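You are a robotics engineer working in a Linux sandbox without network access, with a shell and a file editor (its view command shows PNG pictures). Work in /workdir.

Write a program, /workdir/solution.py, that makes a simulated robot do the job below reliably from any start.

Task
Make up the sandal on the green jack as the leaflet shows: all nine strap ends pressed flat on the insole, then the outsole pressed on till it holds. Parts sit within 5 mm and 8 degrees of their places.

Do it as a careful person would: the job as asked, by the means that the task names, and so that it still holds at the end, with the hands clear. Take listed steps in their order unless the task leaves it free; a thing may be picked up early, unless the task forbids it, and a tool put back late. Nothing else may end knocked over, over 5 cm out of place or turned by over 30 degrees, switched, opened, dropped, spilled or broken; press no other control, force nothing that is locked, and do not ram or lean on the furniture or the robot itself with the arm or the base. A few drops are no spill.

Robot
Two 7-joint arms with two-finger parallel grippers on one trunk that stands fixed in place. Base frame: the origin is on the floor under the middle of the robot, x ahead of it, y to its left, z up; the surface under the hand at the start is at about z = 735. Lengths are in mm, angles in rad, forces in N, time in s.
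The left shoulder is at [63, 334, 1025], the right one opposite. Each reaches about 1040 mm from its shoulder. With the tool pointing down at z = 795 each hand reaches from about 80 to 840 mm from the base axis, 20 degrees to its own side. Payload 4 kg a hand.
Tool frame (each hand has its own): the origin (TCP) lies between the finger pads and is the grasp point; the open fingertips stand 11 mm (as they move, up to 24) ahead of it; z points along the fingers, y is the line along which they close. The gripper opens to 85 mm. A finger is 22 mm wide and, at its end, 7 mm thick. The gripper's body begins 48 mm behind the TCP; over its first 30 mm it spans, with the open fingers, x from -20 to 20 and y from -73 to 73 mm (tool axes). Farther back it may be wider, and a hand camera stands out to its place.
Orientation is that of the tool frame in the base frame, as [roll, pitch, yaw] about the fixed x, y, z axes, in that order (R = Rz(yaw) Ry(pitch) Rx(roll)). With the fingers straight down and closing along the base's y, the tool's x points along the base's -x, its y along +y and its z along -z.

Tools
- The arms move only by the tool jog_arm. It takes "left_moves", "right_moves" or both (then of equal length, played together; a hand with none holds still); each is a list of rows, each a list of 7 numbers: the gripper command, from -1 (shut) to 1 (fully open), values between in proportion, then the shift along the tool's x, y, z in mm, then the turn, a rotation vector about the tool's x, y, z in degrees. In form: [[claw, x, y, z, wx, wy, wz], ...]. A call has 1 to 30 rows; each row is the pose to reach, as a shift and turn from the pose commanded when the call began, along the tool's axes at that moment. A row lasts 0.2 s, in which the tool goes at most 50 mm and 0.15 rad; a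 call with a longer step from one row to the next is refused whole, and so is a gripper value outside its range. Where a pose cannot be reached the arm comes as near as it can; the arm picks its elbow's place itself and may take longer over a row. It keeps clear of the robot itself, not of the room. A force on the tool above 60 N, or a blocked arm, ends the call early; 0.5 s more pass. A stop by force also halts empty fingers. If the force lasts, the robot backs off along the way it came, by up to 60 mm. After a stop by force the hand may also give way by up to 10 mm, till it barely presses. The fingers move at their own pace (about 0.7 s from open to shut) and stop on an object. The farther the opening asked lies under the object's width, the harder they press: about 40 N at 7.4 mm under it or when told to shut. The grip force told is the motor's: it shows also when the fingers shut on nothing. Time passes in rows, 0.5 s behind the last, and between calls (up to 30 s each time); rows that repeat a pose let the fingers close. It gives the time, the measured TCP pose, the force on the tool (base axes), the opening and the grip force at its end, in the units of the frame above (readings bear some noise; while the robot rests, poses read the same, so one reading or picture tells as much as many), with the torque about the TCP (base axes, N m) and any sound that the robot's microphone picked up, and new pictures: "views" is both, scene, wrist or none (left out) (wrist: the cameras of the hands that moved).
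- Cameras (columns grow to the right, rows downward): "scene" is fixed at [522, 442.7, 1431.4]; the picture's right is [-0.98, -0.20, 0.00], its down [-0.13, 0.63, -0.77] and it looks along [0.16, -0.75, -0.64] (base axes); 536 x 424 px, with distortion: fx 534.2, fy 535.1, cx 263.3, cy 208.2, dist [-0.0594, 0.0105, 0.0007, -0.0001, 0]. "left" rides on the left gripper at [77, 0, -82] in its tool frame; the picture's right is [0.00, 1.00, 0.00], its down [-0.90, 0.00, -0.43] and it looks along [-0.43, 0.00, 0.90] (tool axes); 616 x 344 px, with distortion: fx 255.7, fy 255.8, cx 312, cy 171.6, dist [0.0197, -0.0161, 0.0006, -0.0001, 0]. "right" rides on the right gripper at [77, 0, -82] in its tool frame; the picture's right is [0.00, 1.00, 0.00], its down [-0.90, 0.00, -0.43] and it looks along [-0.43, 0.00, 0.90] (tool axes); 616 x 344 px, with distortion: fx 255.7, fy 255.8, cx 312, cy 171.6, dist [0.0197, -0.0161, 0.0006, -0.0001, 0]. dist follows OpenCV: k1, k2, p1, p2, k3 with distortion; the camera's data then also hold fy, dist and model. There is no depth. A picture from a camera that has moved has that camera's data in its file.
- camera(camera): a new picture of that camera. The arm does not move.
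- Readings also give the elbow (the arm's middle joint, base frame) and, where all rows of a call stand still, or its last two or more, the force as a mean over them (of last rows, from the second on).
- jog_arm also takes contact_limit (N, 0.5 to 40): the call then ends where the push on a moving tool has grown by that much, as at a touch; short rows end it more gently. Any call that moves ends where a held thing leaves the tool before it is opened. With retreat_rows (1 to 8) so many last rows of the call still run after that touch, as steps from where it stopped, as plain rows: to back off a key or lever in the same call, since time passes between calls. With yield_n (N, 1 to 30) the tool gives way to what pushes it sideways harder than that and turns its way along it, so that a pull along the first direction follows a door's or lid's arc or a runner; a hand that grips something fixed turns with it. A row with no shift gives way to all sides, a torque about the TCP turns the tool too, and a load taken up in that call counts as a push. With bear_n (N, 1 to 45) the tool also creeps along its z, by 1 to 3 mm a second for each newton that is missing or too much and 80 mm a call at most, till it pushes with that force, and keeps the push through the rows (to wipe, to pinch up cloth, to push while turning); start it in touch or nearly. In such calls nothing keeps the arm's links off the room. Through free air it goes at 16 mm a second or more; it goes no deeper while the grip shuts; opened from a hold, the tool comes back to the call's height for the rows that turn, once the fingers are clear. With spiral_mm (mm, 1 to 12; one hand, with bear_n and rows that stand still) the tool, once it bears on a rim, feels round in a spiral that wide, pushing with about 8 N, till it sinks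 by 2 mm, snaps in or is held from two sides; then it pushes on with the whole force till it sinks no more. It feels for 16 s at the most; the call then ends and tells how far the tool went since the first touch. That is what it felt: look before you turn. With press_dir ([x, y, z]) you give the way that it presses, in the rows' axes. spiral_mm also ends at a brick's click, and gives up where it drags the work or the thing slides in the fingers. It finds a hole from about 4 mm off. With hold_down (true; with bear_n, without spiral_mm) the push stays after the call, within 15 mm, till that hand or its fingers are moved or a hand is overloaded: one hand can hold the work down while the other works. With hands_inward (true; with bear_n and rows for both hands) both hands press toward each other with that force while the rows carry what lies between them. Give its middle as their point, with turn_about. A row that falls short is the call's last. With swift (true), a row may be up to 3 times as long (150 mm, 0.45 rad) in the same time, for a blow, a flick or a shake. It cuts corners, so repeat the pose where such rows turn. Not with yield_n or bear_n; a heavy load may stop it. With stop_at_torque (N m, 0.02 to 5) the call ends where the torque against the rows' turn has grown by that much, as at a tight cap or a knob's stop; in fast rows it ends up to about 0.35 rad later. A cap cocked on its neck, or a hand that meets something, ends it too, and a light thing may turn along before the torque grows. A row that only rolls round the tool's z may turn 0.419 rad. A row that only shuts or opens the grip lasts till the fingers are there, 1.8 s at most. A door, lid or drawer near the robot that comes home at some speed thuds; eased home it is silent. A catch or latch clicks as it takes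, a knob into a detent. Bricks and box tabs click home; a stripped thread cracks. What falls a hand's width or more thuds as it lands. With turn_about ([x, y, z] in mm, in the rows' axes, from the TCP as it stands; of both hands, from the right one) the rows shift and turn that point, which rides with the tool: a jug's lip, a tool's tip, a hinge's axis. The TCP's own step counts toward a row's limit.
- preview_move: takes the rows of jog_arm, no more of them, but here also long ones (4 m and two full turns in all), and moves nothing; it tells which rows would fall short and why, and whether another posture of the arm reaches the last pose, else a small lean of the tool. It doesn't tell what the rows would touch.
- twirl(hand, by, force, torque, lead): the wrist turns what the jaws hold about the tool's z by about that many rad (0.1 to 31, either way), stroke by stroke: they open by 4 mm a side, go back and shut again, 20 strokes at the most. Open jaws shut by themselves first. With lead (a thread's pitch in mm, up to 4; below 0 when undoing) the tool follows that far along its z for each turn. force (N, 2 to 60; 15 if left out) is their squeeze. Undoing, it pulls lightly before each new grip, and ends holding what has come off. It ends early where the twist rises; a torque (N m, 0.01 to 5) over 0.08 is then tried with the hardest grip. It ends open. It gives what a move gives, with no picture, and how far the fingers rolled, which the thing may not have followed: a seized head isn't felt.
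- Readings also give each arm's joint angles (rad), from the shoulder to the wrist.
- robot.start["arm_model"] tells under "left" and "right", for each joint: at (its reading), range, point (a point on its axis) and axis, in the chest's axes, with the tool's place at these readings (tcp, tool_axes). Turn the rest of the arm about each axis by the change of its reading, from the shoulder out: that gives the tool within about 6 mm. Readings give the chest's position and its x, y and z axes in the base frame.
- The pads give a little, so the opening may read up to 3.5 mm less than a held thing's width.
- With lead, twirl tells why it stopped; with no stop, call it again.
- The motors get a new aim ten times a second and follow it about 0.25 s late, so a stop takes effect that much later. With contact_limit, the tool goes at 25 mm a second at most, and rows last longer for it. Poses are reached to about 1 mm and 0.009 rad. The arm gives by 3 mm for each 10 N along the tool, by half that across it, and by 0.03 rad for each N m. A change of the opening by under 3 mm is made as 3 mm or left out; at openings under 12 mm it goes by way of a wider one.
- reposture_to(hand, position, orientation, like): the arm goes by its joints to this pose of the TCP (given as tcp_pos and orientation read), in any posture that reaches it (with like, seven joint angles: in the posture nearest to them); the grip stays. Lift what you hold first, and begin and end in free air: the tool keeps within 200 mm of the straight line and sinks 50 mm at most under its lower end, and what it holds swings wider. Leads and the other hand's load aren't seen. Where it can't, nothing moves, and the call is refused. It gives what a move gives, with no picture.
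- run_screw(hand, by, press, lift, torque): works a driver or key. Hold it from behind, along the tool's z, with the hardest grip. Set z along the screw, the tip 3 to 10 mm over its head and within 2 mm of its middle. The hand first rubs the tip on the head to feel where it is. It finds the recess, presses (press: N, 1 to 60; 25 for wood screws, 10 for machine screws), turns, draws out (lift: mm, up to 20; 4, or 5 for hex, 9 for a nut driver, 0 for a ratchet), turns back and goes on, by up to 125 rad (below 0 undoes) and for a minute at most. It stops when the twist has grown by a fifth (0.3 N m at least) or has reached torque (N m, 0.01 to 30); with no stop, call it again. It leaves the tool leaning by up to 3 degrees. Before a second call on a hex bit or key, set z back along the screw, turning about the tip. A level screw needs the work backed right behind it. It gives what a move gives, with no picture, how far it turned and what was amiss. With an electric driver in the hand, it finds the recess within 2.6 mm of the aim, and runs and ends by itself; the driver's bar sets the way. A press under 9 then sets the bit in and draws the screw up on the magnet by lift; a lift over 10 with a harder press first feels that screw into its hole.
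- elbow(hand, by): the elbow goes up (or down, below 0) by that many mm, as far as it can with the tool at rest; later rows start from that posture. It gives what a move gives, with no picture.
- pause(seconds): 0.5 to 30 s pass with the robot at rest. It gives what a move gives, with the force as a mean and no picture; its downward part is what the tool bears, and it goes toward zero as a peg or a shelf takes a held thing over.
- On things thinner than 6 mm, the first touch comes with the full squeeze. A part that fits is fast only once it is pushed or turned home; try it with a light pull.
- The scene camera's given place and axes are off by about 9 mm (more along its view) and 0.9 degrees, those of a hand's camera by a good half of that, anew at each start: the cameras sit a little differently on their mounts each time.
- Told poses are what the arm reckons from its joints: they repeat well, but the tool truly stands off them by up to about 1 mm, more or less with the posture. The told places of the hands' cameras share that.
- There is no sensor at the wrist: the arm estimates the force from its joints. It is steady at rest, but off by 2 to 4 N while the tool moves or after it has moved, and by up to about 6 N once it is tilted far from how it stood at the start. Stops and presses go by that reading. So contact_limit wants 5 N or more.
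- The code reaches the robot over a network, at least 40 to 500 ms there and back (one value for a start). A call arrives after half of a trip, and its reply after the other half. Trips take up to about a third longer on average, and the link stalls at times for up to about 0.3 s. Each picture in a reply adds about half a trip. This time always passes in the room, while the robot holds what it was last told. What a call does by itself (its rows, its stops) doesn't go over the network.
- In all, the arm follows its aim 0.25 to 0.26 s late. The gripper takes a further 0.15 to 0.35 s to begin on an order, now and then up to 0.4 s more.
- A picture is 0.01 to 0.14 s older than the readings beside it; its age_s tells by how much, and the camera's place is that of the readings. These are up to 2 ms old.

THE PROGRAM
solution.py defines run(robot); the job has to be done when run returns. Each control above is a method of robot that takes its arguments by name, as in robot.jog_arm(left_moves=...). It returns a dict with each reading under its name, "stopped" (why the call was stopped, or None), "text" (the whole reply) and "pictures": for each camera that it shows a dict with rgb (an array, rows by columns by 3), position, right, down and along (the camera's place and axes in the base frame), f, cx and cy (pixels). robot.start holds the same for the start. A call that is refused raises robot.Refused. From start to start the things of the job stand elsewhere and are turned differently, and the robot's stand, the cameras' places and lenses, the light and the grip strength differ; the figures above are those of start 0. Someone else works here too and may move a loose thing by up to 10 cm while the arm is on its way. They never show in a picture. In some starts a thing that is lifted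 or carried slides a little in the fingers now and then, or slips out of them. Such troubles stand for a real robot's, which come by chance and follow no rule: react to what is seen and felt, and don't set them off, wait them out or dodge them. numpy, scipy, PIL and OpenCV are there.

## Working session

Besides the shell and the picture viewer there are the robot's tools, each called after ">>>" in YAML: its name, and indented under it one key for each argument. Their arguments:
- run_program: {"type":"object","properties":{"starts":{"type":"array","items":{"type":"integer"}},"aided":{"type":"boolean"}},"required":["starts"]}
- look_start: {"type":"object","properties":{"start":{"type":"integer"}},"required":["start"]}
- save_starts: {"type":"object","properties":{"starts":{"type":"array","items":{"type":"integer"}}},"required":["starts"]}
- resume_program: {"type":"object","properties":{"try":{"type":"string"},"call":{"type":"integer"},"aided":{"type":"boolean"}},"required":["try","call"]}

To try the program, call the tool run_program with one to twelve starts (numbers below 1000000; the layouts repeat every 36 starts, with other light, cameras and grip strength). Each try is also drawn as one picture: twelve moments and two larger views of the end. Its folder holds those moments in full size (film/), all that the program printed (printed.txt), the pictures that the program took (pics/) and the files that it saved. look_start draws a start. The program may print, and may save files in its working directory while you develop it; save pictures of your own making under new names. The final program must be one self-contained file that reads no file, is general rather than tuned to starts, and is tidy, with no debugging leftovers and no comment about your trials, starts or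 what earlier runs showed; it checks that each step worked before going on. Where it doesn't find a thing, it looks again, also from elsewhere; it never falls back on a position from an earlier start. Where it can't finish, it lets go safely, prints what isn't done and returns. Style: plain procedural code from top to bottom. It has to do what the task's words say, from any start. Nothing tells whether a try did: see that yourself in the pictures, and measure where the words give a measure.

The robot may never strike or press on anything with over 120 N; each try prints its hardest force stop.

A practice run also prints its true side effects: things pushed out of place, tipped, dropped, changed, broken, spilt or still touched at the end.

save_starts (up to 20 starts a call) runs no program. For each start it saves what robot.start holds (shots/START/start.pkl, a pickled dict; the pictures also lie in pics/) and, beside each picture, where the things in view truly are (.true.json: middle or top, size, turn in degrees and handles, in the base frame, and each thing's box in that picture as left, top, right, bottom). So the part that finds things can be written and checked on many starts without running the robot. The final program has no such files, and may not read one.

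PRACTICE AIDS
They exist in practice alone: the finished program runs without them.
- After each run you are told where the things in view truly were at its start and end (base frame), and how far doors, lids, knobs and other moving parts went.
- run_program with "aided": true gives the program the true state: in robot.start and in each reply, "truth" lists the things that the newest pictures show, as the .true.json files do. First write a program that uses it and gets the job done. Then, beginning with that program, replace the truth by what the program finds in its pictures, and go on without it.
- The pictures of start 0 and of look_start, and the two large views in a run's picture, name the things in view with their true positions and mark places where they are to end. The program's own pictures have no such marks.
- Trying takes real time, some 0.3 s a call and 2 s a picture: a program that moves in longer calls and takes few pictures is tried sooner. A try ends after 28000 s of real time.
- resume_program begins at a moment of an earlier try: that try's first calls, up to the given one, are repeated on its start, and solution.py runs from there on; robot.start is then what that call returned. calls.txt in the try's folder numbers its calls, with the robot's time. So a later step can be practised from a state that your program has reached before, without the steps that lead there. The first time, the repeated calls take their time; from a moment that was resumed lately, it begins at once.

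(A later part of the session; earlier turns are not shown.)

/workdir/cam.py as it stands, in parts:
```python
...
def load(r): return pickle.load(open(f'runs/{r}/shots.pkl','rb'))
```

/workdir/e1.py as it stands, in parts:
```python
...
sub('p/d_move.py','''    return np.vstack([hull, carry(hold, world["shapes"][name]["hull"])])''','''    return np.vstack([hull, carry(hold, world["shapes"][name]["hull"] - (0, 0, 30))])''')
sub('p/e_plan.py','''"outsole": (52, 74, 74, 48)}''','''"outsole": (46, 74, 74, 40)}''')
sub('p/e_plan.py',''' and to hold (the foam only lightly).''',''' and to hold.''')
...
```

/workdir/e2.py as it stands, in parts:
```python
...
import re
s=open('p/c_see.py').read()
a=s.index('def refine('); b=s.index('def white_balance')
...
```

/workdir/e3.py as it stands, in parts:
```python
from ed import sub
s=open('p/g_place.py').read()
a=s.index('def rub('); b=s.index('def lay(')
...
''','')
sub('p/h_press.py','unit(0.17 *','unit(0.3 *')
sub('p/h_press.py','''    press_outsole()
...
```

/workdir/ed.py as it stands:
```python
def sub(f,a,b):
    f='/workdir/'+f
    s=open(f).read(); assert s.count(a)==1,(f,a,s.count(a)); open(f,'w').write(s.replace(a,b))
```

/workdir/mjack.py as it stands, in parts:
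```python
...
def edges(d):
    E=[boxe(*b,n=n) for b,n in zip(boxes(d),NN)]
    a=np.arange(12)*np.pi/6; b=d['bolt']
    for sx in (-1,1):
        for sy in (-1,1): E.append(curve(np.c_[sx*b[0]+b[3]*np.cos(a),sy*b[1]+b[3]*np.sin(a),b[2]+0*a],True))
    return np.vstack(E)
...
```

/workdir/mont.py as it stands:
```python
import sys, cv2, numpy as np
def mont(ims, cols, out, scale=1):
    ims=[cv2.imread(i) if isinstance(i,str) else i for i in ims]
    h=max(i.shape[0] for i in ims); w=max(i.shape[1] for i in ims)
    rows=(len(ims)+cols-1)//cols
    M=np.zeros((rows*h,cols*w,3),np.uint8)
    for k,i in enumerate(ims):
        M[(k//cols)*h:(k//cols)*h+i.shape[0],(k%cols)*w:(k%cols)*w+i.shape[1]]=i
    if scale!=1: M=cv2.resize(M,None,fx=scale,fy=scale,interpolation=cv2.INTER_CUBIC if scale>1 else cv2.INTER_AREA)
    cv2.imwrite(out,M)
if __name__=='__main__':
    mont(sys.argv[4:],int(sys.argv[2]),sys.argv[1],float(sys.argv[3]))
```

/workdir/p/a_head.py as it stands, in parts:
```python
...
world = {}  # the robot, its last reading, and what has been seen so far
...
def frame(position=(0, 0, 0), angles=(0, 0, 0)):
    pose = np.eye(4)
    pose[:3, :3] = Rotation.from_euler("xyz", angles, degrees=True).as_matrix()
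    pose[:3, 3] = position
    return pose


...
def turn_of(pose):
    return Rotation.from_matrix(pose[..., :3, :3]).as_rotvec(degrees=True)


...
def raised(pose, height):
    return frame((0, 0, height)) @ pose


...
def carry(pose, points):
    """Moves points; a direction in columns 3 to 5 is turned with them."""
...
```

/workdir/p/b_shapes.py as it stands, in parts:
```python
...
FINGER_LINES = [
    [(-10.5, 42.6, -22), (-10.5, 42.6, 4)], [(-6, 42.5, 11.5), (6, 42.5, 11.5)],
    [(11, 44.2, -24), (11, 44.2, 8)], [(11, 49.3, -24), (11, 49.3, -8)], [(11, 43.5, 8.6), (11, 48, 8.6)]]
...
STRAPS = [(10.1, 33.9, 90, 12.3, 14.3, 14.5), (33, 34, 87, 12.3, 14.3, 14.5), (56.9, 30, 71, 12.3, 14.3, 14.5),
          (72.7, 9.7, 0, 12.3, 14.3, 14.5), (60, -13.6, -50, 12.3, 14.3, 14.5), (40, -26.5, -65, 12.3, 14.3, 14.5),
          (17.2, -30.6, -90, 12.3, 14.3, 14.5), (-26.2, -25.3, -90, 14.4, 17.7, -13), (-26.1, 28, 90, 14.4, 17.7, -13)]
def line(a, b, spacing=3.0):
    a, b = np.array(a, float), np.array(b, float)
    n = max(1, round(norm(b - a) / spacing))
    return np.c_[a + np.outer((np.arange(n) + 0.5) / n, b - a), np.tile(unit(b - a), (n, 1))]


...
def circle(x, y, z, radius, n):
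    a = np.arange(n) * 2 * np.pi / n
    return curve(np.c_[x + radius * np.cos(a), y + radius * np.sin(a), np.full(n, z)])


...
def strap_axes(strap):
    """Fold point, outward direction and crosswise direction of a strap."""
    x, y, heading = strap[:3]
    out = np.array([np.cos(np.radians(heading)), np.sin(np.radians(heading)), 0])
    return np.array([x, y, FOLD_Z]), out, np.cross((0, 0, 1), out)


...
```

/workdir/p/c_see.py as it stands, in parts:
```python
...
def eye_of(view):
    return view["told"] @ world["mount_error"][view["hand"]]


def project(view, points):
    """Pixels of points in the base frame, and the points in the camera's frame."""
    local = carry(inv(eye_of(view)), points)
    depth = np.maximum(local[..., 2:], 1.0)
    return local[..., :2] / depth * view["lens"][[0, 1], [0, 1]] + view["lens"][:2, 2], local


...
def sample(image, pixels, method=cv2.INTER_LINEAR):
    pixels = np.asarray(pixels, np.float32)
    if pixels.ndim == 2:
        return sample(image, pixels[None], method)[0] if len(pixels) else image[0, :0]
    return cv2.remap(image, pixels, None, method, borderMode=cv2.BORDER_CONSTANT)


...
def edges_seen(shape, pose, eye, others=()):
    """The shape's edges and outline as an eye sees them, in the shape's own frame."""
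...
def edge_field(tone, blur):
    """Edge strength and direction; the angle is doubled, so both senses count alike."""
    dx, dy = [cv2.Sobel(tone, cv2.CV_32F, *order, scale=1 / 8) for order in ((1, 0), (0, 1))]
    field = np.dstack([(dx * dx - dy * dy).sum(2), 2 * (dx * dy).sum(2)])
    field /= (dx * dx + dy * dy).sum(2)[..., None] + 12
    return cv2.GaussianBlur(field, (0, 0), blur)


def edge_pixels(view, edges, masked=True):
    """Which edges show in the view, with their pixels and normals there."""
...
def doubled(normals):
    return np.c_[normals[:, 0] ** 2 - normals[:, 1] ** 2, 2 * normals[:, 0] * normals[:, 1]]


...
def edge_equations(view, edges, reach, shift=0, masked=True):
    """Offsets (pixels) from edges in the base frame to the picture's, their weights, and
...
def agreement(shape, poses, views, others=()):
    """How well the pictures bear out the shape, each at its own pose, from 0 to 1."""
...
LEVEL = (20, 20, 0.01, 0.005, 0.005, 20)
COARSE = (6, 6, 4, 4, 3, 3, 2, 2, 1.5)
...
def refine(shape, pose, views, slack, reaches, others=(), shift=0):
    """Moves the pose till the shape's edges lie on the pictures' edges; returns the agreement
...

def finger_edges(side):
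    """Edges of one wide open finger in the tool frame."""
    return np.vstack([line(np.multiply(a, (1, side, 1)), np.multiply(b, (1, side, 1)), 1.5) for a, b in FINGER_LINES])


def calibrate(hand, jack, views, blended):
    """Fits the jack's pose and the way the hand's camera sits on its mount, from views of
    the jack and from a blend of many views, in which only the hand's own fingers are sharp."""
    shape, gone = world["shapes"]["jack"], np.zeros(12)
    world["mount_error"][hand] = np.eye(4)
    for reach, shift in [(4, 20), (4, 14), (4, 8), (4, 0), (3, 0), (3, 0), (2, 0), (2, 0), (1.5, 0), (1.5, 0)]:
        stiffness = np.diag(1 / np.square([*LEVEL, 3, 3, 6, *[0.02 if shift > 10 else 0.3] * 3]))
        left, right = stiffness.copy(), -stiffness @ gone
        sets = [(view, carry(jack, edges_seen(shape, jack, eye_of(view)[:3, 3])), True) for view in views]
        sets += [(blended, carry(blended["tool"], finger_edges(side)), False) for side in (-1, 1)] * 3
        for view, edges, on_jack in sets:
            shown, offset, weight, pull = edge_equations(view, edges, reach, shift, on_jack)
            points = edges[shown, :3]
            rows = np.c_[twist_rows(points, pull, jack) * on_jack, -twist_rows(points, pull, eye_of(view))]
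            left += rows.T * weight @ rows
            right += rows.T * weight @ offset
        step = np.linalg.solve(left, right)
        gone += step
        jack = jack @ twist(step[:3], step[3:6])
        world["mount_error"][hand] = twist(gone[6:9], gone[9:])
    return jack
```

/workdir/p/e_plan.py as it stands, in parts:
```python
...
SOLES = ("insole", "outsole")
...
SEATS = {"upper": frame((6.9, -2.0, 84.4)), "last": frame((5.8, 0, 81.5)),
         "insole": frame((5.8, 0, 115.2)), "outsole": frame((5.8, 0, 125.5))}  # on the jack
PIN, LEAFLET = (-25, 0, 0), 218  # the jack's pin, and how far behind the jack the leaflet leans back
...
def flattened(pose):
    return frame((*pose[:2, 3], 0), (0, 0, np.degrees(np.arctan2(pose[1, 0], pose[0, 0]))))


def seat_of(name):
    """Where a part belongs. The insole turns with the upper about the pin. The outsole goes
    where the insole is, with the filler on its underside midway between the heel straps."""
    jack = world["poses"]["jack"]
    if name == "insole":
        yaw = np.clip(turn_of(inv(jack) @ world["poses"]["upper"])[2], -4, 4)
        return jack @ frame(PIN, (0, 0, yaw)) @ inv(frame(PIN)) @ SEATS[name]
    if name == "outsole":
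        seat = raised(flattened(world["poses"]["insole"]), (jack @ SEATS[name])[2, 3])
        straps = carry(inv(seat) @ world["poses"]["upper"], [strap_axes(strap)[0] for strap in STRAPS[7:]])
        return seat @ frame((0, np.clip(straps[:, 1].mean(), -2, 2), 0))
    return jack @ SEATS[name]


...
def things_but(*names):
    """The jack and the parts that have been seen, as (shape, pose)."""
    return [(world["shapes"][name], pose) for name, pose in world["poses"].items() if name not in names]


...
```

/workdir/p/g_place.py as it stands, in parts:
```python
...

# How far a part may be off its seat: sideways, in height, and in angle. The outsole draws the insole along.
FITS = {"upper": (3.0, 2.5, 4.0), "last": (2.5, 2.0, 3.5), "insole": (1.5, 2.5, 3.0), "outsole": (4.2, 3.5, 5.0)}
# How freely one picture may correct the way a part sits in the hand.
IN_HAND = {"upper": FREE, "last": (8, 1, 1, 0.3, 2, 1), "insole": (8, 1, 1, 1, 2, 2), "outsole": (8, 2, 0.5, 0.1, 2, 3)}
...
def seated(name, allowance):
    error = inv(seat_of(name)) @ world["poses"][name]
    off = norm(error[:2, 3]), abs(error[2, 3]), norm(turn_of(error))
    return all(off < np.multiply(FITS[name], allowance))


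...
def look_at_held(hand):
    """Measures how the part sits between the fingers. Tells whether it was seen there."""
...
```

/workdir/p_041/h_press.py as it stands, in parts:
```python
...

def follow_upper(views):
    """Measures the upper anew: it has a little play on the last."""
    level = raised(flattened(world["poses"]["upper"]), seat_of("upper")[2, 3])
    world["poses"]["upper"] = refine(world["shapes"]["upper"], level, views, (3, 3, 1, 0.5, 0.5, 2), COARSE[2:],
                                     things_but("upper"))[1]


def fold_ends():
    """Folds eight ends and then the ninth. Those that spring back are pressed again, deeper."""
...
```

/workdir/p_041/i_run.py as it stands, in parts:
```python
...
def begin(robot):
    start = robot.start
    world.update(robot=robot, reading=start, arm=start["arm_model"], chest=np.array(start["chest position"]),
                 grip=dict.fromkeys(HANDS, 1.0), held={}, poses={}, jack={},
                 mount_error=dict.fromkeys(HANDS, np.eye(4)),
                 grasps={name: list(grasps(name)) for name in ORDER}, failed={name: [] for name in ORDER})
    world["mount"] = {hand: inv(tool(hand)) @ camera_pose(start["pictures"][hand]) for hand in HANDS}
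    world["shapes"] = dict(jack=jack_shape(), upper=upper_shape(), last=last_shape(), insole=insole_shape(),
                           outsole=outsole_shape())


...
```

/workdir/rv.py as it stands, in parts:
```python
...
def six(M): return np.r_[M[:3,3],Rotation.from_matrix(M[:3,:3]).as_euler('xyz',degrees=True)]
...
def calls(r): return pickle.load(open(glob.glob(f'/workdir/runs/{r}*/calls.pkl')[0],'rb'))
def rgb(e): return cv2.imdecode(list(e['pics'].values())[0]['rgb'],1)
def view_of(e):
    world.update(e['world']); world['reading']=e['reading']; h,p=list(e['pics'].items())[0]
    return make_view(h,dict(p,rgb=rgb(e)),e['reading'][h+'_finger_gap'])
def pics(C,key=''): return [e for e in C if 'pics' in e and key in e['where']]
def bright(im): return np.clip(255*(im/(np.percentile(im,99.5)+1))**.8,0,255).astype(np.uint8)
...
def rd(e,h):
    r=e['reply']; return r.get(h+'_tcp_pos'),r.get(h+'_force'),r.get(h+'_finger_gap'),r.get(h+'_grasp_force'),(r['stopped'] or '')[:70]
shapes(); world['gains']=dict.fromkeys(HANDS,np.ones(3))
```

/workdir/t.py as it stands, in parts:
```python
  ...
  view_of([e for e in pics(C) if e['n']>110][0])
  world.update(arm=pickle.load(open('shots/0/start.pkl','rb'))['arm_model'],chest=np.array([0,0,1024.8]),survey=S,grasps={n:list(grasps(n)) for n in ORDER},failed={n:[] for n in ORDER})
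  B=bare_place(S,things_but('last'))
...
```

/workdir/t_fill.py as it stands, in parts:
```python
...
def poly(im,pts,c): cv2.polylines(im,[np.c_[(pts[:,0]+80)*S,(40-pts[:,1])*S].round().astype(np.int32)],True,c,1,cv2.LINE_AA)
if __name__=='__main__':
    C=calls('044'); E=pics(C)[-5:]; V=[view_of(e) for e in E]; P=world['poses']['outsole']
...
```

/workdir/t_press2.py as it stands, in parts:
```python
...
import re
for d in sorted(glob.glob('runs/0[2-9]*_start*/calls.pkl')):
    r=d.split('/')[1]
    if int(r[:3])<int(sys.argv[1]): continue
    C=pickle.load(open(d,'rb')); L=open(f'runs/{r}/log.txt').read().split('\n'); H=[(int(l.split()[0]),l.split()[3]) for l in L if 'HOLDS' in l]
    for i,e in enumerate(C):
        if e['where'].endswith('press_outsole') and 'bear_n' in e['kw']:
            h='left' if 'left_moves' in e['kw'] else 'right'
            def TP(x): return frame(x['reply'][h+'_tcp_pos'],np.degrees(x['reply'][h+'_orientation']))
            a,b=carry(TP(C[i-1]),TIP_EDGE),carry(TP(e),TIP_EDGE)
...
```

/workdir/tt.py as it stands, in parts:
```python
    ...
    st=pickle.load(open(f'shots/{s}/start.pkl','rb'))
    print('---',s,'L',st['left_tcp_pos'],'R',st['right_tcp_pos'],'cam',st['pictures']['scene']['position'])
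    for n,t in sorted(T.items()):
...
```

View /workdir/v/a.png

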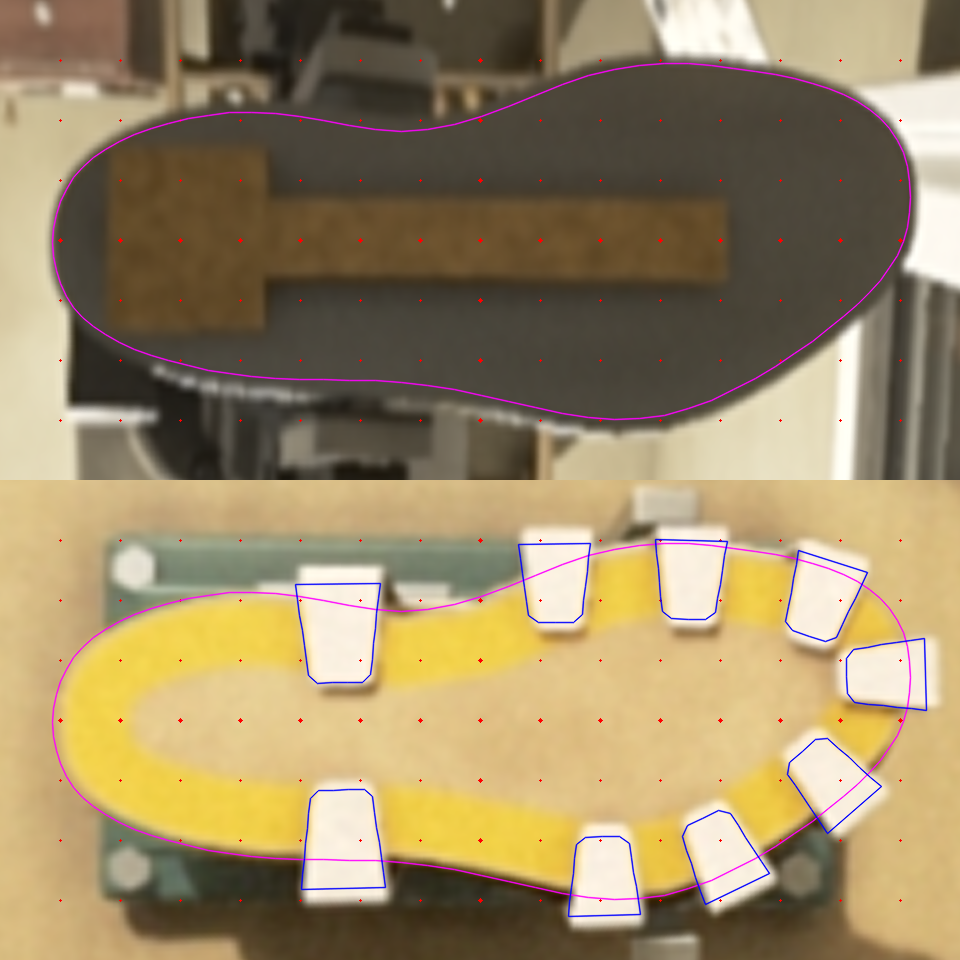

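```bash
cd /workdir && export OMP_NUM_THREADS=1 OPENBLAS_NUM_THREADS=1 && cat > t_lay.py <<'E'
exec(open("rv.py").read())
import re
R=[]
for d in sorted(glob.glob('runs/0[2-9]*_start*/calls.pkl')):
    r=d.split('/')[1]
    if int(r[:3])<int(sys.argv[1]): continue
    C=pickle.load(open(d,'rb')); L=open(f'runs/{r}/log.txt').read().split('\n'); H=[(int(l.split()[0]),l.split()[3]) for l in L if 'HOLDS' in l]
    for i,e in enumerate(C):
        if e['where'].endswith('press_outsole') and 'bear_n' in e['kw']:
            k=[k for k in range(i) if C[k]['where'].endswith('let_go')][-2]
            h='left' if 'left_moves' in C[k]['kw'] else 'right'
            def TP(x): return frame(x['reply'][h+'_tcp_pos'],np.degrees(x['reply'][h+'_orientation']))
            kp=[j for j in range(k) if 'pics' in C[j]][-1]; v=view_of(C[kp]); seat=seat_of('outsole')
            snap=lambda hand: v
            look_at_held(h); hold=world['held'][h][1]
            nx=[x for x in C[i:] if 'pics' in x]
            if not nx: continue
            M=nx[0]['world']['poses']['outsole']; M2=nx[3]['world']['poses']['outsole']
            y=lambda P: carry(inv(seat)@P,(-25,0,0))[1]
            ok=[x[1] for x in H if x[0]>e['n']][:1]
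            row=[y(v['tool']@hold),y(TP(C[k-2] if k-2>kp else C[kp-1])@hold),y(TP(C[k-1])@hold),y(TP(C[k])@hold),y(M),y(M2)]; R.append(row)
            print(r.replace('_start','/'),ok[0][0],k-kp-2,np.array(row),'Fy%.0f'%(seat[:3,1]@C[k-1]['reply'][h+'_force']),end=' | ' if len(R)%2 else '\n')
R=np.array(R); np.set_printoptions(precision=2); print(); print(R.mean(0),R.std(0),(R[:,4]-R[:,2]).mean(),(R[:,4]-R[:,2]).std(),(R[:,4]-R[:,3]).std())
E
python t_lay.py 38
```

```text
038/101 T 3 [-0.1 -0.1 -0.4 -0.4 -0.1  0.1] Fy-1 | 038/104 T 3 [ 0.8 -0.3 -0.2 -0.2  0.1  0.8] Fy0
038/106 T 1 [-0.4  0.4 -0.1 -0.2  0.9  0.4] Fy-2 | 038/108 T 1 [0.5 0.4 0.8 0.1 1.7 1.3] Fy-3
038/109 T 3 [-0.6 -0.1 -0.8 -0.6  0.2  0.3] Fy0 | 038/110 T 2 [-0.4  0.2 -0.1 -0.1 -0.2 -0.6] Fy1
038/111 T 1 [ 0.4 -0.2  0.3  0.3  0.6  0.2] Fy-1 | 038/112 T 3 [ 0.1  0.1 -0.1 -0.3  0.2 -0.2] Fy-1
039/1013 T 3 [-0.3 -0.1 -0.5 -0.5 -0.7 -0.5] Fy0 | 039/1014 T 3 [ 0.   0.6 -0.4 -0.3 -1.  -0.9] Fy2
039/1015 T 1 [ 0.2 -0.4 -0.4 -0.1 -0.7 -0.7] Fy3 | 039/1016 T 2 [-1.   0.2 -0.4 -0.4  0.1  0.1] Fy0
039/1017 T 3 [-0.6  0.5  0.3  0.4  0.8  0.4] Fy-2 | 039/1018 T 3 [ 0.2 -0.  -0.3 -0.2 -0.2 -0.2] Fy1
039/1019 T 3 [-0.2  0.3 -0.7 -0.7  0.2  0. ] Fy1 | 039/1020 T 2 [-0.   0.5  0.   0.1  0.3  0.7] Fy-2
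039/1022 T 2 [ 0.3  0.2 -0.6 -0.5 -0.3  1. ] Fy-1 | 042/2031 F 1 [ 0.   0.1 -0.8 -0.8 -1.  -0.8] Fy1
042/2031 T 3 [-0.4  1.1 -0.2 -0.2 -0.2  0.2] Fy-2 | 042/2032 T 3 [ 0.1  0.1 -0.4  0.7  0.5  0.6] Fy0
042/2033 T 3 [ 0.   0.6 -0.9 -0.9 -0.5 -0.6] Fy-0 | 042/2034 F 1 [ 0.2 -0.4 -0.1  0.1  0.2  0.1] Fy-1
042/2035 T 1 [-0.3 -0.3 -0.6 -0.6  0.5  0.4] Fy0 | 042/2036 F 2 [-0.5 -0.5  0.7  0.7  0.9  1. ] Fy-1
042/2036 F 1 [ 0.4  0.3  0.1  0.2 -0.5 -0.6] Fy-1 | 042/2036 F 3 [-0.4  0.5 -0.2 -0.2 -0.3 -0.2] Fy-1
042/2036 F 3 [ 0.1 -0.6  0.   0.  -0.6 -1. ] Fy-0 | 042/2036 T 2 [-0.5  0.4  0.2  0.2 -0.  -0.1] Fy-0
042/2037 T 2 [ 0.1  0.2 -0.2 -0.2  0.3  0.1] Fy0 | 042/2038 T 2 [-0.4 -0.2  0.  -0.1  0.5  0.3] Fy-1
042/2039 T 1 [ 0.3 -0.4  0.2  0.1 -0.  -0.1] Fy1 | 042/2041 T 3 [-1.   0.5  0.  -0.1 -0.4 -0.9] Fy2
042/2042 T 1 [ 0.2  0.3 -0.3 -0.3  0.2 -0.4] Fy1 | 
[-0.1   0.12 -0.18 -0.15  0.04 -0.  ] [0.41 0.38 0.4  0.38 0.56 0.58] 0.2211165414656653 0.46147858938153924 0.5218259305482166
```

```bash
cd /workdir && export OMP_NUM_THREADS=1 OPENBLAS_NUM_THREADS=1 && cp -r p p_042 && python - <<'E'
from ed import sub
sub('p/e_plan.py','''    """Where a part belongs. The insole turns with the upper about the pin. The outsole goes
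    where the insole is, with the filler on its underside midway between the heel straps."""
    jack = world["poses"]["jack"]
    if name == "insole":
        yaw = np.clip(turn_of(inv(jack) @ world["poses"]["upper"])[2], -4, 4)
        return jack @ frame(PIN, (0, 0, yaw)) @ inv(frame(PIN)) @ SEATS[name]
    if name == "outsole":
        seat = raised(flattened(world["poses"]["insole"]), (jack @ SEATS[name])[2, 3])
        straps = carry(inv(seat) @ world["poses"]["upper"], [strap_axes(strap)[0] for strap in STRAPS[7:]])
        return seat @ frame((0, np.clip(straps[:, 1].mean(), -2, 2), 0))
    return jack @ SEATS[name]
''','''    """Where a part belongs. The insole turns with the upper about the pin, and the outsole goes where the
    insole is. Both go midway between the heel straps, whose tips barely admit the outsole's filler."""
    jack = world["poses"]["jack"]
    seat = jack @ SEATS[name]
    if name not in SOLES:
        return seat
    if name == "insole":
        yaw = np.clip(turn_of(inv(jack) @ world["poses"]["upper"])[2], -4, 4)
        seat = jack @ frame(PIN, (0, 0, yaw)) @ inv(frame(PIN)) @ SEATS[name]
    else:
        seat = raised(flattened(world["poses"]["insole"]), seat[2, 3])
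    straps = carry(inv(seat) @ world["poses"]["upper"], [strap_axes(strap)[0] for strap in STRAPS[7:]])
    return seat @ frame((0, np.clip(straps[:, 1].mean(), -2, 2), 0))
''')
sub('p/g_place.py','''# How far a part may be off its seat: sideways, in height, and in angle. The outsole draws the insole along.
FITS = {"upper": (3.0, 2.5, 4.0), "last": (2.5, 2.0, 3.5), "insole": (1.5, 2.5, 3.0), "outsole": (4.2, 3.5, 5.0)}
''','''# How far a part may be off its seat over the pin: lengthwise, sideways, in height, and in angle.
FITS = {"upper": (2.7, 2.5, 2.5, 4.0), "last": (2.3, 2.3, 2.0, 3.5),
        "insole": (1.6, 1.1, 2.5, 3.0), "outsole": (2.5, 0.6, 3.5, 4.0)}
''')
sub('p/g_place.py','''    off = norm(error[:2, 3]), abs(error[2, 3]), norm(turn_of(error))
    return all(off < np.multiply(FITS[name], allowance))
''','''    off = np.r_[abs(carry(error, PIN) - PIN), norm(turn_of(error))]
    return all(off < np.multiply(FITS[name], allowance))


def follow_upper(views):
    """Measures the upper anew: it has a little play on the last."""
    level = raised(flattened(world["poses"]["upper"]), seat_of("upper")[2, 3])
    world["poses"]["upper"] = refine(world["shapes"]["upper"], level, views, (3, 3, 1, 0.5, 0.5, 2), COARSE[2:],
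                                     things_but("upper"))[1]
''')
sub('p/h_press.py','''def follow_upper(views):
    """Measures the upper anew: it has a little play on the last."""
    level = raised(flattened(world["poses"]["upper"]), seat_of("upper")[2, 3])
    world["poses"]["upper"] = refine(world["shapes"]["upper"], level, views, (3, 3, 1, 0.5, 0.5, 2), COARSE[2:],
                                     things_but("upper"))[1]


''','')
E
python - <<'E'
exec(open("rv.py").read())
C=calls('042_start2040'); E=[e for e in pics(C) if 28<e['n']<=37 or e['n'] in(20,47)]
print([(e['n'],list(e['pics']),rgb(e).mean((0,1)).round()) for e in E])
ims=[rgb(e)[:,:,::-1] for e in E]; mont(ims,2,'v/a.png',.9)
E
```

```text
[(20, ['left'], array([166., 161., 145.])), (30, ['left'], array([153., 132., 102.])), (32, ['left'], array([157., 134., 103.])), (35, ['left'], array([173., 156., 132.])), (37, ['left'], array([169., 147., 115.])), (47, ['right'], array([187., 162., 121.]))]
```

View /workdir/v/a.png

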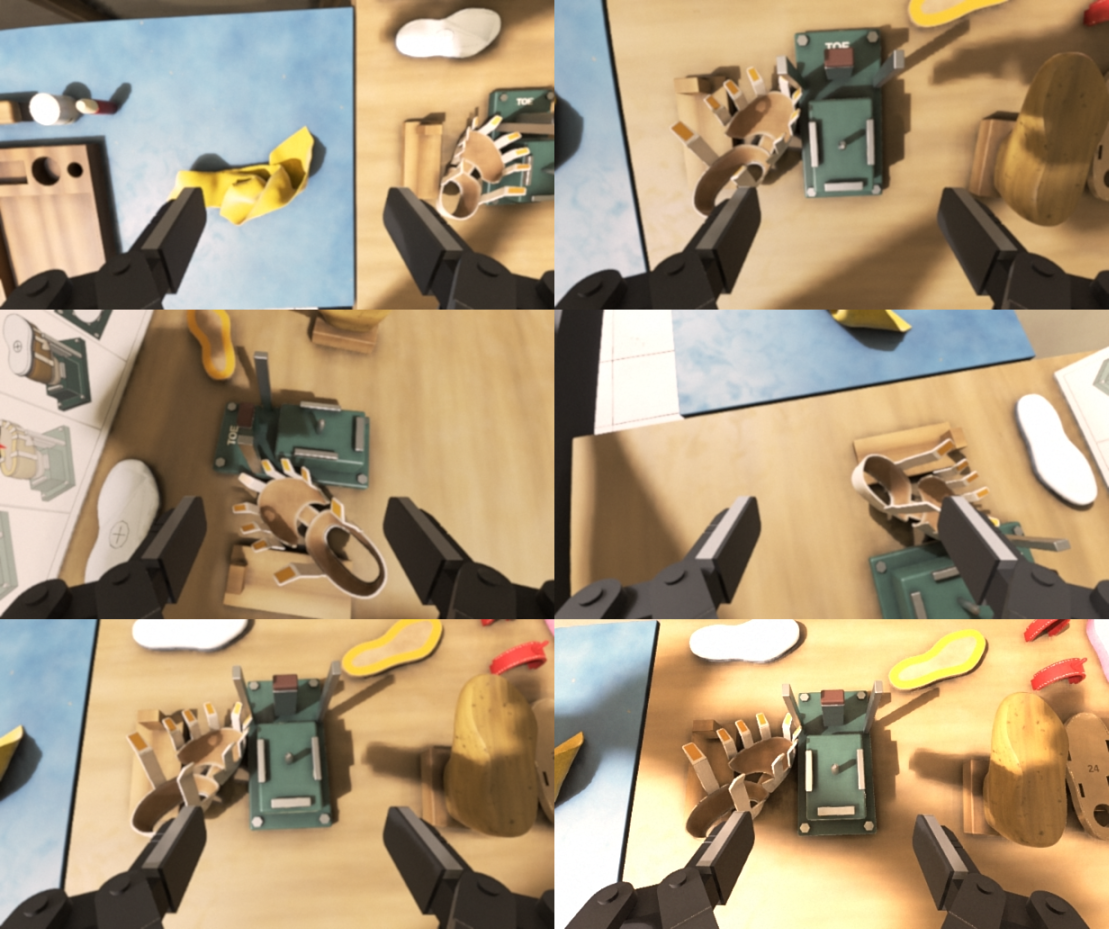

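```bash
cd /workdir && export OMP_NUM_THREADS=1 OPENBLAS_NUM_THREADS=1 && python - <<'E'
exec(open("rv.py").read())
C=calls('042_start2040')
for e in C:
    if e['n'] in (31,33,34,36): r=e['reply']; print(e['n'],r['time'],r['left_tcp_pos'],np.degrees(r['left_orientation']),r['left_joint angles'],len(e['kw']['left_moves']),r['text'][:150].split('time')[0].replace('\n',' '))
print(np.array(pickle.load(open('shots/0/start.pkl','rb'))['arm_model']['left']['range']).T)
for lo,hi in((28,37),(72,81),(116,125),(37,47)):
    E=[e for e in pics(C) if lo<e['n']<=hi]; V=[view_of(e) for e in E]; h=V[0]['hand']
    S=[view_of(e) for e in pics(C) if hi-47<e['n']<=lo and h in e['pics']][-6:]
    world.update(E[0]['world'])
    bl=dict({k:V[0][k] for k in("hand","lens","told","tool","gap")},tone=np.mean([v['tone'] for v in S+V],0))
    for sel in ([0,1,2,3],[0,1,3]):
        J=calibrate(h,frame((602,-167,734.3),(0,0,1.7)),[V[k] for k in sel],bl)
        print(h,sel,six(J)[[0,1,5]],six(world['mount_error'][h]),[round(float(agreement(world['shapes']['jack'],[J],[v])),2) for v in V])
    print([project(v,carry(J,(0,0,40)))[0].round().tolist() for v in V],[round(float(norm(v['tool'][:3,3]-e['reading'][h+'_tcp_pos'])),1) for v,e in zip(V,E)])
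E
```

```text
31 57.4 [584.2, -65.3, 901.0] [-179.8  -42.2  -80.4] [-0.112, 0.953, -0.908, 1.511, 0.18, 0.473, 0.897] 21 
33 64.2 [481.3, -79.8, 907.8] [-170.8  -32.1   62.1] [1.035, 1.143, 0.262, 0.538, 0.208, 1.854, -1.99] 30 
34 66.0 [470.4, -81.2, 904.7] [174.4 -39.3  83.5] [1.112, 1.182, 0.353, 0.539, 0.227, 1.874, -2.302] 6 
36 69.7 [507.3, -166.5, 900.5] [180.  -37.4   0. ] [1.171, 0.791, 0.15, 1.372, 0.688, 0.778, -1.534] 15 
[[-3.1 -2.2 -3.1  0.  -3.1 -2.  -3.1]
 [ 3.1  2.2  3.1  2.5  3.1  2.   3.1]]
left [0, 1, 2, 3] [ 594.8 -169.9    2.2] [ 4.   5.3 -8.9 -0.8 -1.7  0.1] [0.25, 0.26, 0.24, 0.3]
left [0, 1, 3] [ 593.6 -170.2    2.8] [ 2.6  4.  -9.5 -1.1 -1.1 -0.7] [0.27, 0.29, 0.18, 0.31]
[[317.0, 137.0], [323.0, 137.0], [449.0, 310.0], [318.0, 142.0]] [0.3, 0.3, 0.4, 0.4]
left [0, 1, 2, 3] [ 594.5 -170.     1.6] [ 1.4  7.  -5.1 -0.5 -1.1  0.6] [0.23, 0.29, 0.28, 0.33]
left [0, 1, 3] [ 593.7 -170.1    2.5] [ 2.6  4.  -9.4 -1.2 -1.1 -0.6] [0.25, 0.29, 0.12, 0.31]
[[317.0, 133.0], [320.0, 137.0], [450.0, 309.0], [318.0, 140.0]] [0.4, 0.3, 0.6, 0.5]
left [0, 1, 2, 3] [ 595.2 -170.6    3.1] [  8.2   2.9 -14.9  -1.   -2.6  -0.7] [0.18, 0.24, 0.21, 0.23]
left [0, 1, 3] [ 593.7 -170.6    2.7] [  5.9   2.3 -15.2  -1.2  -1.7  -1.1] [0.23, 0.25, 0.13, 0.29]
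[[316.0, 141.0], [325.0, 142.0], [445.0, 313.0], [315.0, 145.0]] [0.6, 0.3, 0.3, 0.5]
right [0, 1, 2, 3] [ 596.3 -165.4    2.6] [ 3.1 -0.2 -4.3 -0.5 -0.7 -0.9] [0.62, 0.55, 0.57, 0.64]
right [0, 1, 3] [ 595.8 -165.7    2.6] [ 2.6 -0.1 -4.5 -0.5 -0.5 -0.9] [0.62, 0.58, 0.43, 0.67]
[[310.0, 141.0], [318.0, 147.0], [306.0, 144.0], [310.0, 147.0]] [0.3, 0.3, 0.3, 0.3]
```

```bash
cd /workdir && export OMP_NUM_THREADS=1 OPENBLAS_NUM_THREADS=1 && cat > t_cal3.py <<'E'
exec(open("rv.py").read())
def load(C,lo,hi):
    E=[e for e in pics(C) if lo<e['n']<=hi]; V=[view_of(e) for e in E]; h=V[0]['hand']
    S=[view_of(e) for e in pics(C) if hi-47<e['n']<=lo and h in e['pics']][-6:]
    world.update(E[0]['world'])
    return h,V,dict({k:V[0][k] for k in("hand","lens","told","tool","gap")},tone=np.mean([v['tone'] for v in S+V],0))
def over(v,edges,s=2):
    im=cv2.resize(bright(np.maximum((v['tone'][:,:,::-1]/12)**2-4,0)),None,fx=s,fy=s,interpolation=cv2.INTER_CUBIC)
    for u in (project(v,edges[:,:3])[0]+.5)*s-.5: cv2.circle(im,(int(u[0]*16),int(u[1]*16)),16,(255,0,255),-1,cv2.LINE_AA,4)
    return im
if __name__=='__main__':
    h,V,bl=load(calls('042_start2040'),28,37); F=carry(bl['tool'],np.vstack([finger_edges(s) for s in(-1,1)]))
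    a=over(bl,F); J=calibrate(h,frame((602,-167,734.3),(0,0,1.7)),V,bl); b=over(bl,F)
    c=over(V[0],carry(J,edges_seen(world['shapes']['jack'],J,eye_of(V[0])[:3,3])))
    cv2.imwrite('v/a.png',np.hstack([np.vstack([a[380:610,270:1020],b[380:610,270:1020]]),c[20:480,450:830]]))
E
python t_cal3.py
```

```text
(no output)
```

View /workdir/v/a.png

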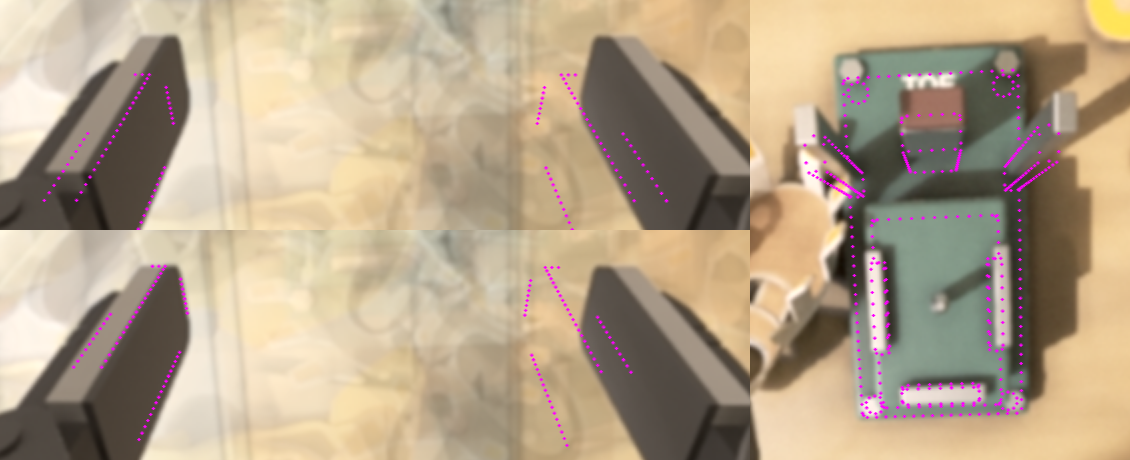

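```bash
cd /workdir && export OMP_NUM_THREADS=1 OPENBLAS_NUM_THREADS=1 && python - <<'E'
from ed import sub
sub('p/c_see.py','''def finger_edges(side):
    """Edges of one wide open finger in the tool frame."""
    return np.vstack([line(np.multiply(a, (1, side, 1)), np.multiply(b, (1, side, 1)), 1.5) for a, b in FINGER_LINES])
''','''def finger_edges(view):
    """Edges of the hand's wide open fingers in the base frame."""
    lines = [line(*np.multiply(ends, (1, side, 1)), 1.5) for ends, side in product(FINGER_LINES, (-1, 1))]
    return carry(view["tool"], np.vstack(lines))


def mount_shift(view):
    """The shift of the camera along its own axes that lays the fingers' edges best on the picture's."""
    edges = finger_edges(view)
    shown, _, normals = edge_pixels(view, edges, masked=False)
    shifts = np.array(list(product(range(-15, 16), range(-15, 16), range(-32, 33, 2))))
    pixels = project(view, edges[shown, :3] - (shifts @ eye_of(view)[:3, :3].T)[:, None])[0]
    return shifts[(sample(edge_field(view["tone"], 1.3), pixels) * doubled(normals)).sum((1, 2)).argmax()]
''')
sub('p/c_see.py','''    world["mount_error"][hand] = np.eye(4)
    for reach, shift in''','''    world["mount_error"][hand] = np.eye(4)
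    gone[6:9] = mount_shift(blended)
    world["mount_error"][hand] = frame(gone[6:9])
    for reach, shift in''')
sub('p/c_see.py','''        sets += [(blended, carry(blended["tool"], finger_edges(side)), False) for side in (-1, 1)] * 3
        for view, edges, on_jack in sets:
            shown, offset, weight, pull = edge_equations(view, edges, reach, shift, on_jack)
''','''        sets += [(blended, finger_edges(blended), False)] * 3
        for view, edges, on_jack in sets:
            shown, offset, weight, pull = edge_equations(view, edges, reach, shift * on_jack, on_jack)
''')
sub('p/c_see.py','[*LEVEL, 3, 3, 6,','[*LEVEL, 4, 4, 8,')
E
cat > t_cal4.py <<'E'
exec(open("t_cal3.py").read().split("if __name__")[0])
seen=set(); out=[]
for d in sorted(glob.glob('runs/0[2-9]*_start*/calls.pkl'))[::-1]:
    r=d.split('/')[1]
    if r[3:] in seen or int(r[:3])<25: continue
    C=pickle.load(open(d,'rb')); E=[e for e in pics(C) if e['where'].endswith('find_jack/look/snap')]
    if len(E)<8: continue
    seen.add(r[3:]); L=open(f'runs/{r}/log.txt').read().replace('[',' ').replace(']',' ').split('\n')
    s=[float(x) for x in [l for l in L if 'search jack' in l][0].split()[5:11]]; old=[np.array(l.split()[4:],float) for l in L if 'calibrate' in l]
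    for k in (0,1):
        h,V,bl=load(C,E[4*k]['n']-1,E[4*k+3]['n']); world['mount_error'][h]=np.eye(4); m=mount_shift(bl); t=time.time()
        J=calibrate(h,frame(s[:3],s[3:]),V,bl); M=six(world['mount_error'][h]); sc=agreement(world['shapes']['jack'],[J]*4,V)
        out.append([sc,*(M[:3]-m),*M])
        if sc<.5 or abs(M[:3]-old[k][3:6]).max()>.6 or abs(M[:3]-m).max()>3: print(r,h,'%.2f'%sc,m,M,six(J)[[0,1,5]],'old',old[k],'%.1fs'%(time.time()-t))
out=np.array(out); np.set_printoptions(precision=2); print(len(out),out.mean(0),out.std(0),abs(out).max(0),out[:,0].min(),sep='\n')
E
python t_cal4.py
```

```text
042_start2040 left 0.57 [-6 10  8] [-5.4  8.6  8.9 -0.5 -0.5  0. ] [ 595.4 -165.5    2.7] old [ 594.8 -169.9    2.2    3.9    5.3   -8.9   -0.8   -1.6    0.1] 0.5s
031_start32 right 0.48 [-1  1 14] [-1.4  0.2 14.6 -0.3  0.4  0. ] [748.5  55.3  30.7] old [748.5  55.3  30.8  -1.3   0.1  14.6  -0.3   0.4   0. ] 0.5s
030_start4 right 0.50 [-4  0  8] [-2.4 -0.4  8.7 -0.2 -0.6  0.2] [ 664.3 -123.2    1.2] old [ 664.3 -123.2    1.3   -2.5   -0.2    8.5   -0.2   -0.5    0.1] 0.6s
030_start12 right 0.47 [ 1  3 -2] [ 0.9  1.4 -1.8 -0.7  0.1  0.2] [ 616.6 -117.5    2.9] old [ 616.6 -117.5    2.9    0.9    1.5   -1.7   -0.7    0.1    0.2] 0.5s
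027_start8 right 0.15 [ 2 -3  8] [ 2.3 -3.4  8.3 -0.3  0.1  0.2] [ 612.3 -116.2    6.5] old [ 612.3 -116.3    6.4    2.4   -3.3    8.3   -0.3    0.1    0.2] 0.5s
027_start7 right 0.39 [-2  1 -8] [-1.7  0.9 -7.  -0.2 -0.1 -0.1] [ 605.5 -204.9   -4.4] old [ 605.5 -204.8   -4.3   -1.8    0.8   -6.6   -0.2   -0.1   -0.2] 0.5s
027_start33 right 0.16 [ 4  4 -4] [ 4.3  3.1 -2.2 -0.3 -0.1 -0.1] [ 661.5 -142.2   12.5] old [ 661.5 -142.2   12.3    4.7    3.    -1.8   -0.4   -0.2    0.1] 0.5s
027_start3 right 0.12 [-7  2 -4] [-7.   0.3 -2.8 -0.6  0.2  0.1] [ 617.3 -110.8    5.6] old [ 617.3 -110.9    5.4   -6.5    0.2   -2.6   -0.6    0.1    0.3] 0.5s
027_start11 right 0.21 [ 5 -6  0] [ 4.6 -6.8  1.5 -0.5  0.3 -0.1] [ 615.6 -124.6   11.2] old [ 615.6 -124.6   11.1    4.7   -6.6    1.5   -0.4    0.2    0. ] 0.5s
026_start6 right 0.22 [ -1  -5 -12] [ -0.7  -5.3 -12.3  -0.   -0.4  -0.4] [ 624.6 -202.2   -5. ] old [ 624.5 -202.2   -5.1   -0.6   -5.6  -11.5   -0.1   -0.4   -0.3] 0.5s
026_start31 right 0.48 [6 5 4] [ 4.9  4.7  4.8 -0.   0.5  0.1] [ 626.2 -205.7   -3.7] old [ 626.2 -205.7   -3.7    4.9    4.9    4.6   -0.     0.5    0.1] 0.5s
026_start1 right 0.14 [ 0 -4 -4] [-0.  -3.2 -3.5  0.8  0.1  0. ] [ 620.2 -122.9    2.5] old [ 620.2 -122.9    2.6   -0.1   -3.3   -3.2    0.7    0.1   -0. ] 0.6s
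026_start0 left 0.68 [  7  -1 -10] [ 5.5 -1.8 -8.5 -0.   0.4 -0.2] [ 653.7 -213.9   -6.1] old [ 653.6 -214.1   -6.3    5.9   -2.3   -7.6   -0.1    0.3    0. ] 0.5s
026_start0 right 0.32 [-2 -1  8] [-0.3 -1.   8.9  0.2 -0.7  0. ] [ 653.4 -212.5   -6.1] old [ 653.4 -212.4   -6.    -0.4   -0.7    8.6    0.2   -0.6   -0. ] 0.5s
025_start9 right 0.36 [4 2 0] [ 3.3  1.9  0.4 -0.   0.2 -0.2] [ 616.6 -214.5   10.4] old [ 616.6 -214.5   10.2    3.6    1.9    0.6   -0.1    0.1   -0. ] 0.5s
025_start20 right 0.44 [ 3  1 10] [ 2.5  0.2  9.8 -0.6 -0.2 -0.6] [ 635.6 -305.9   -8.3] old [ 635.6 -306.    -8.3    2.6    0.3    9.7   -0.6   -0.3   -0.6] 0.5s
130
[ 0.59 -0.19 -0.51  0.51  0.55 -1.11  1.51 -0.25  0.08 -0.09]
[0.11 0.79 0.59 0.68 3.37 2.99 6.22 0.32 0.35 0.28]
[ 0.71  2.24  2.23  1.89  9.62  8.63 18.94  1.16  1.01  0.88]
0.12373272305822079
```

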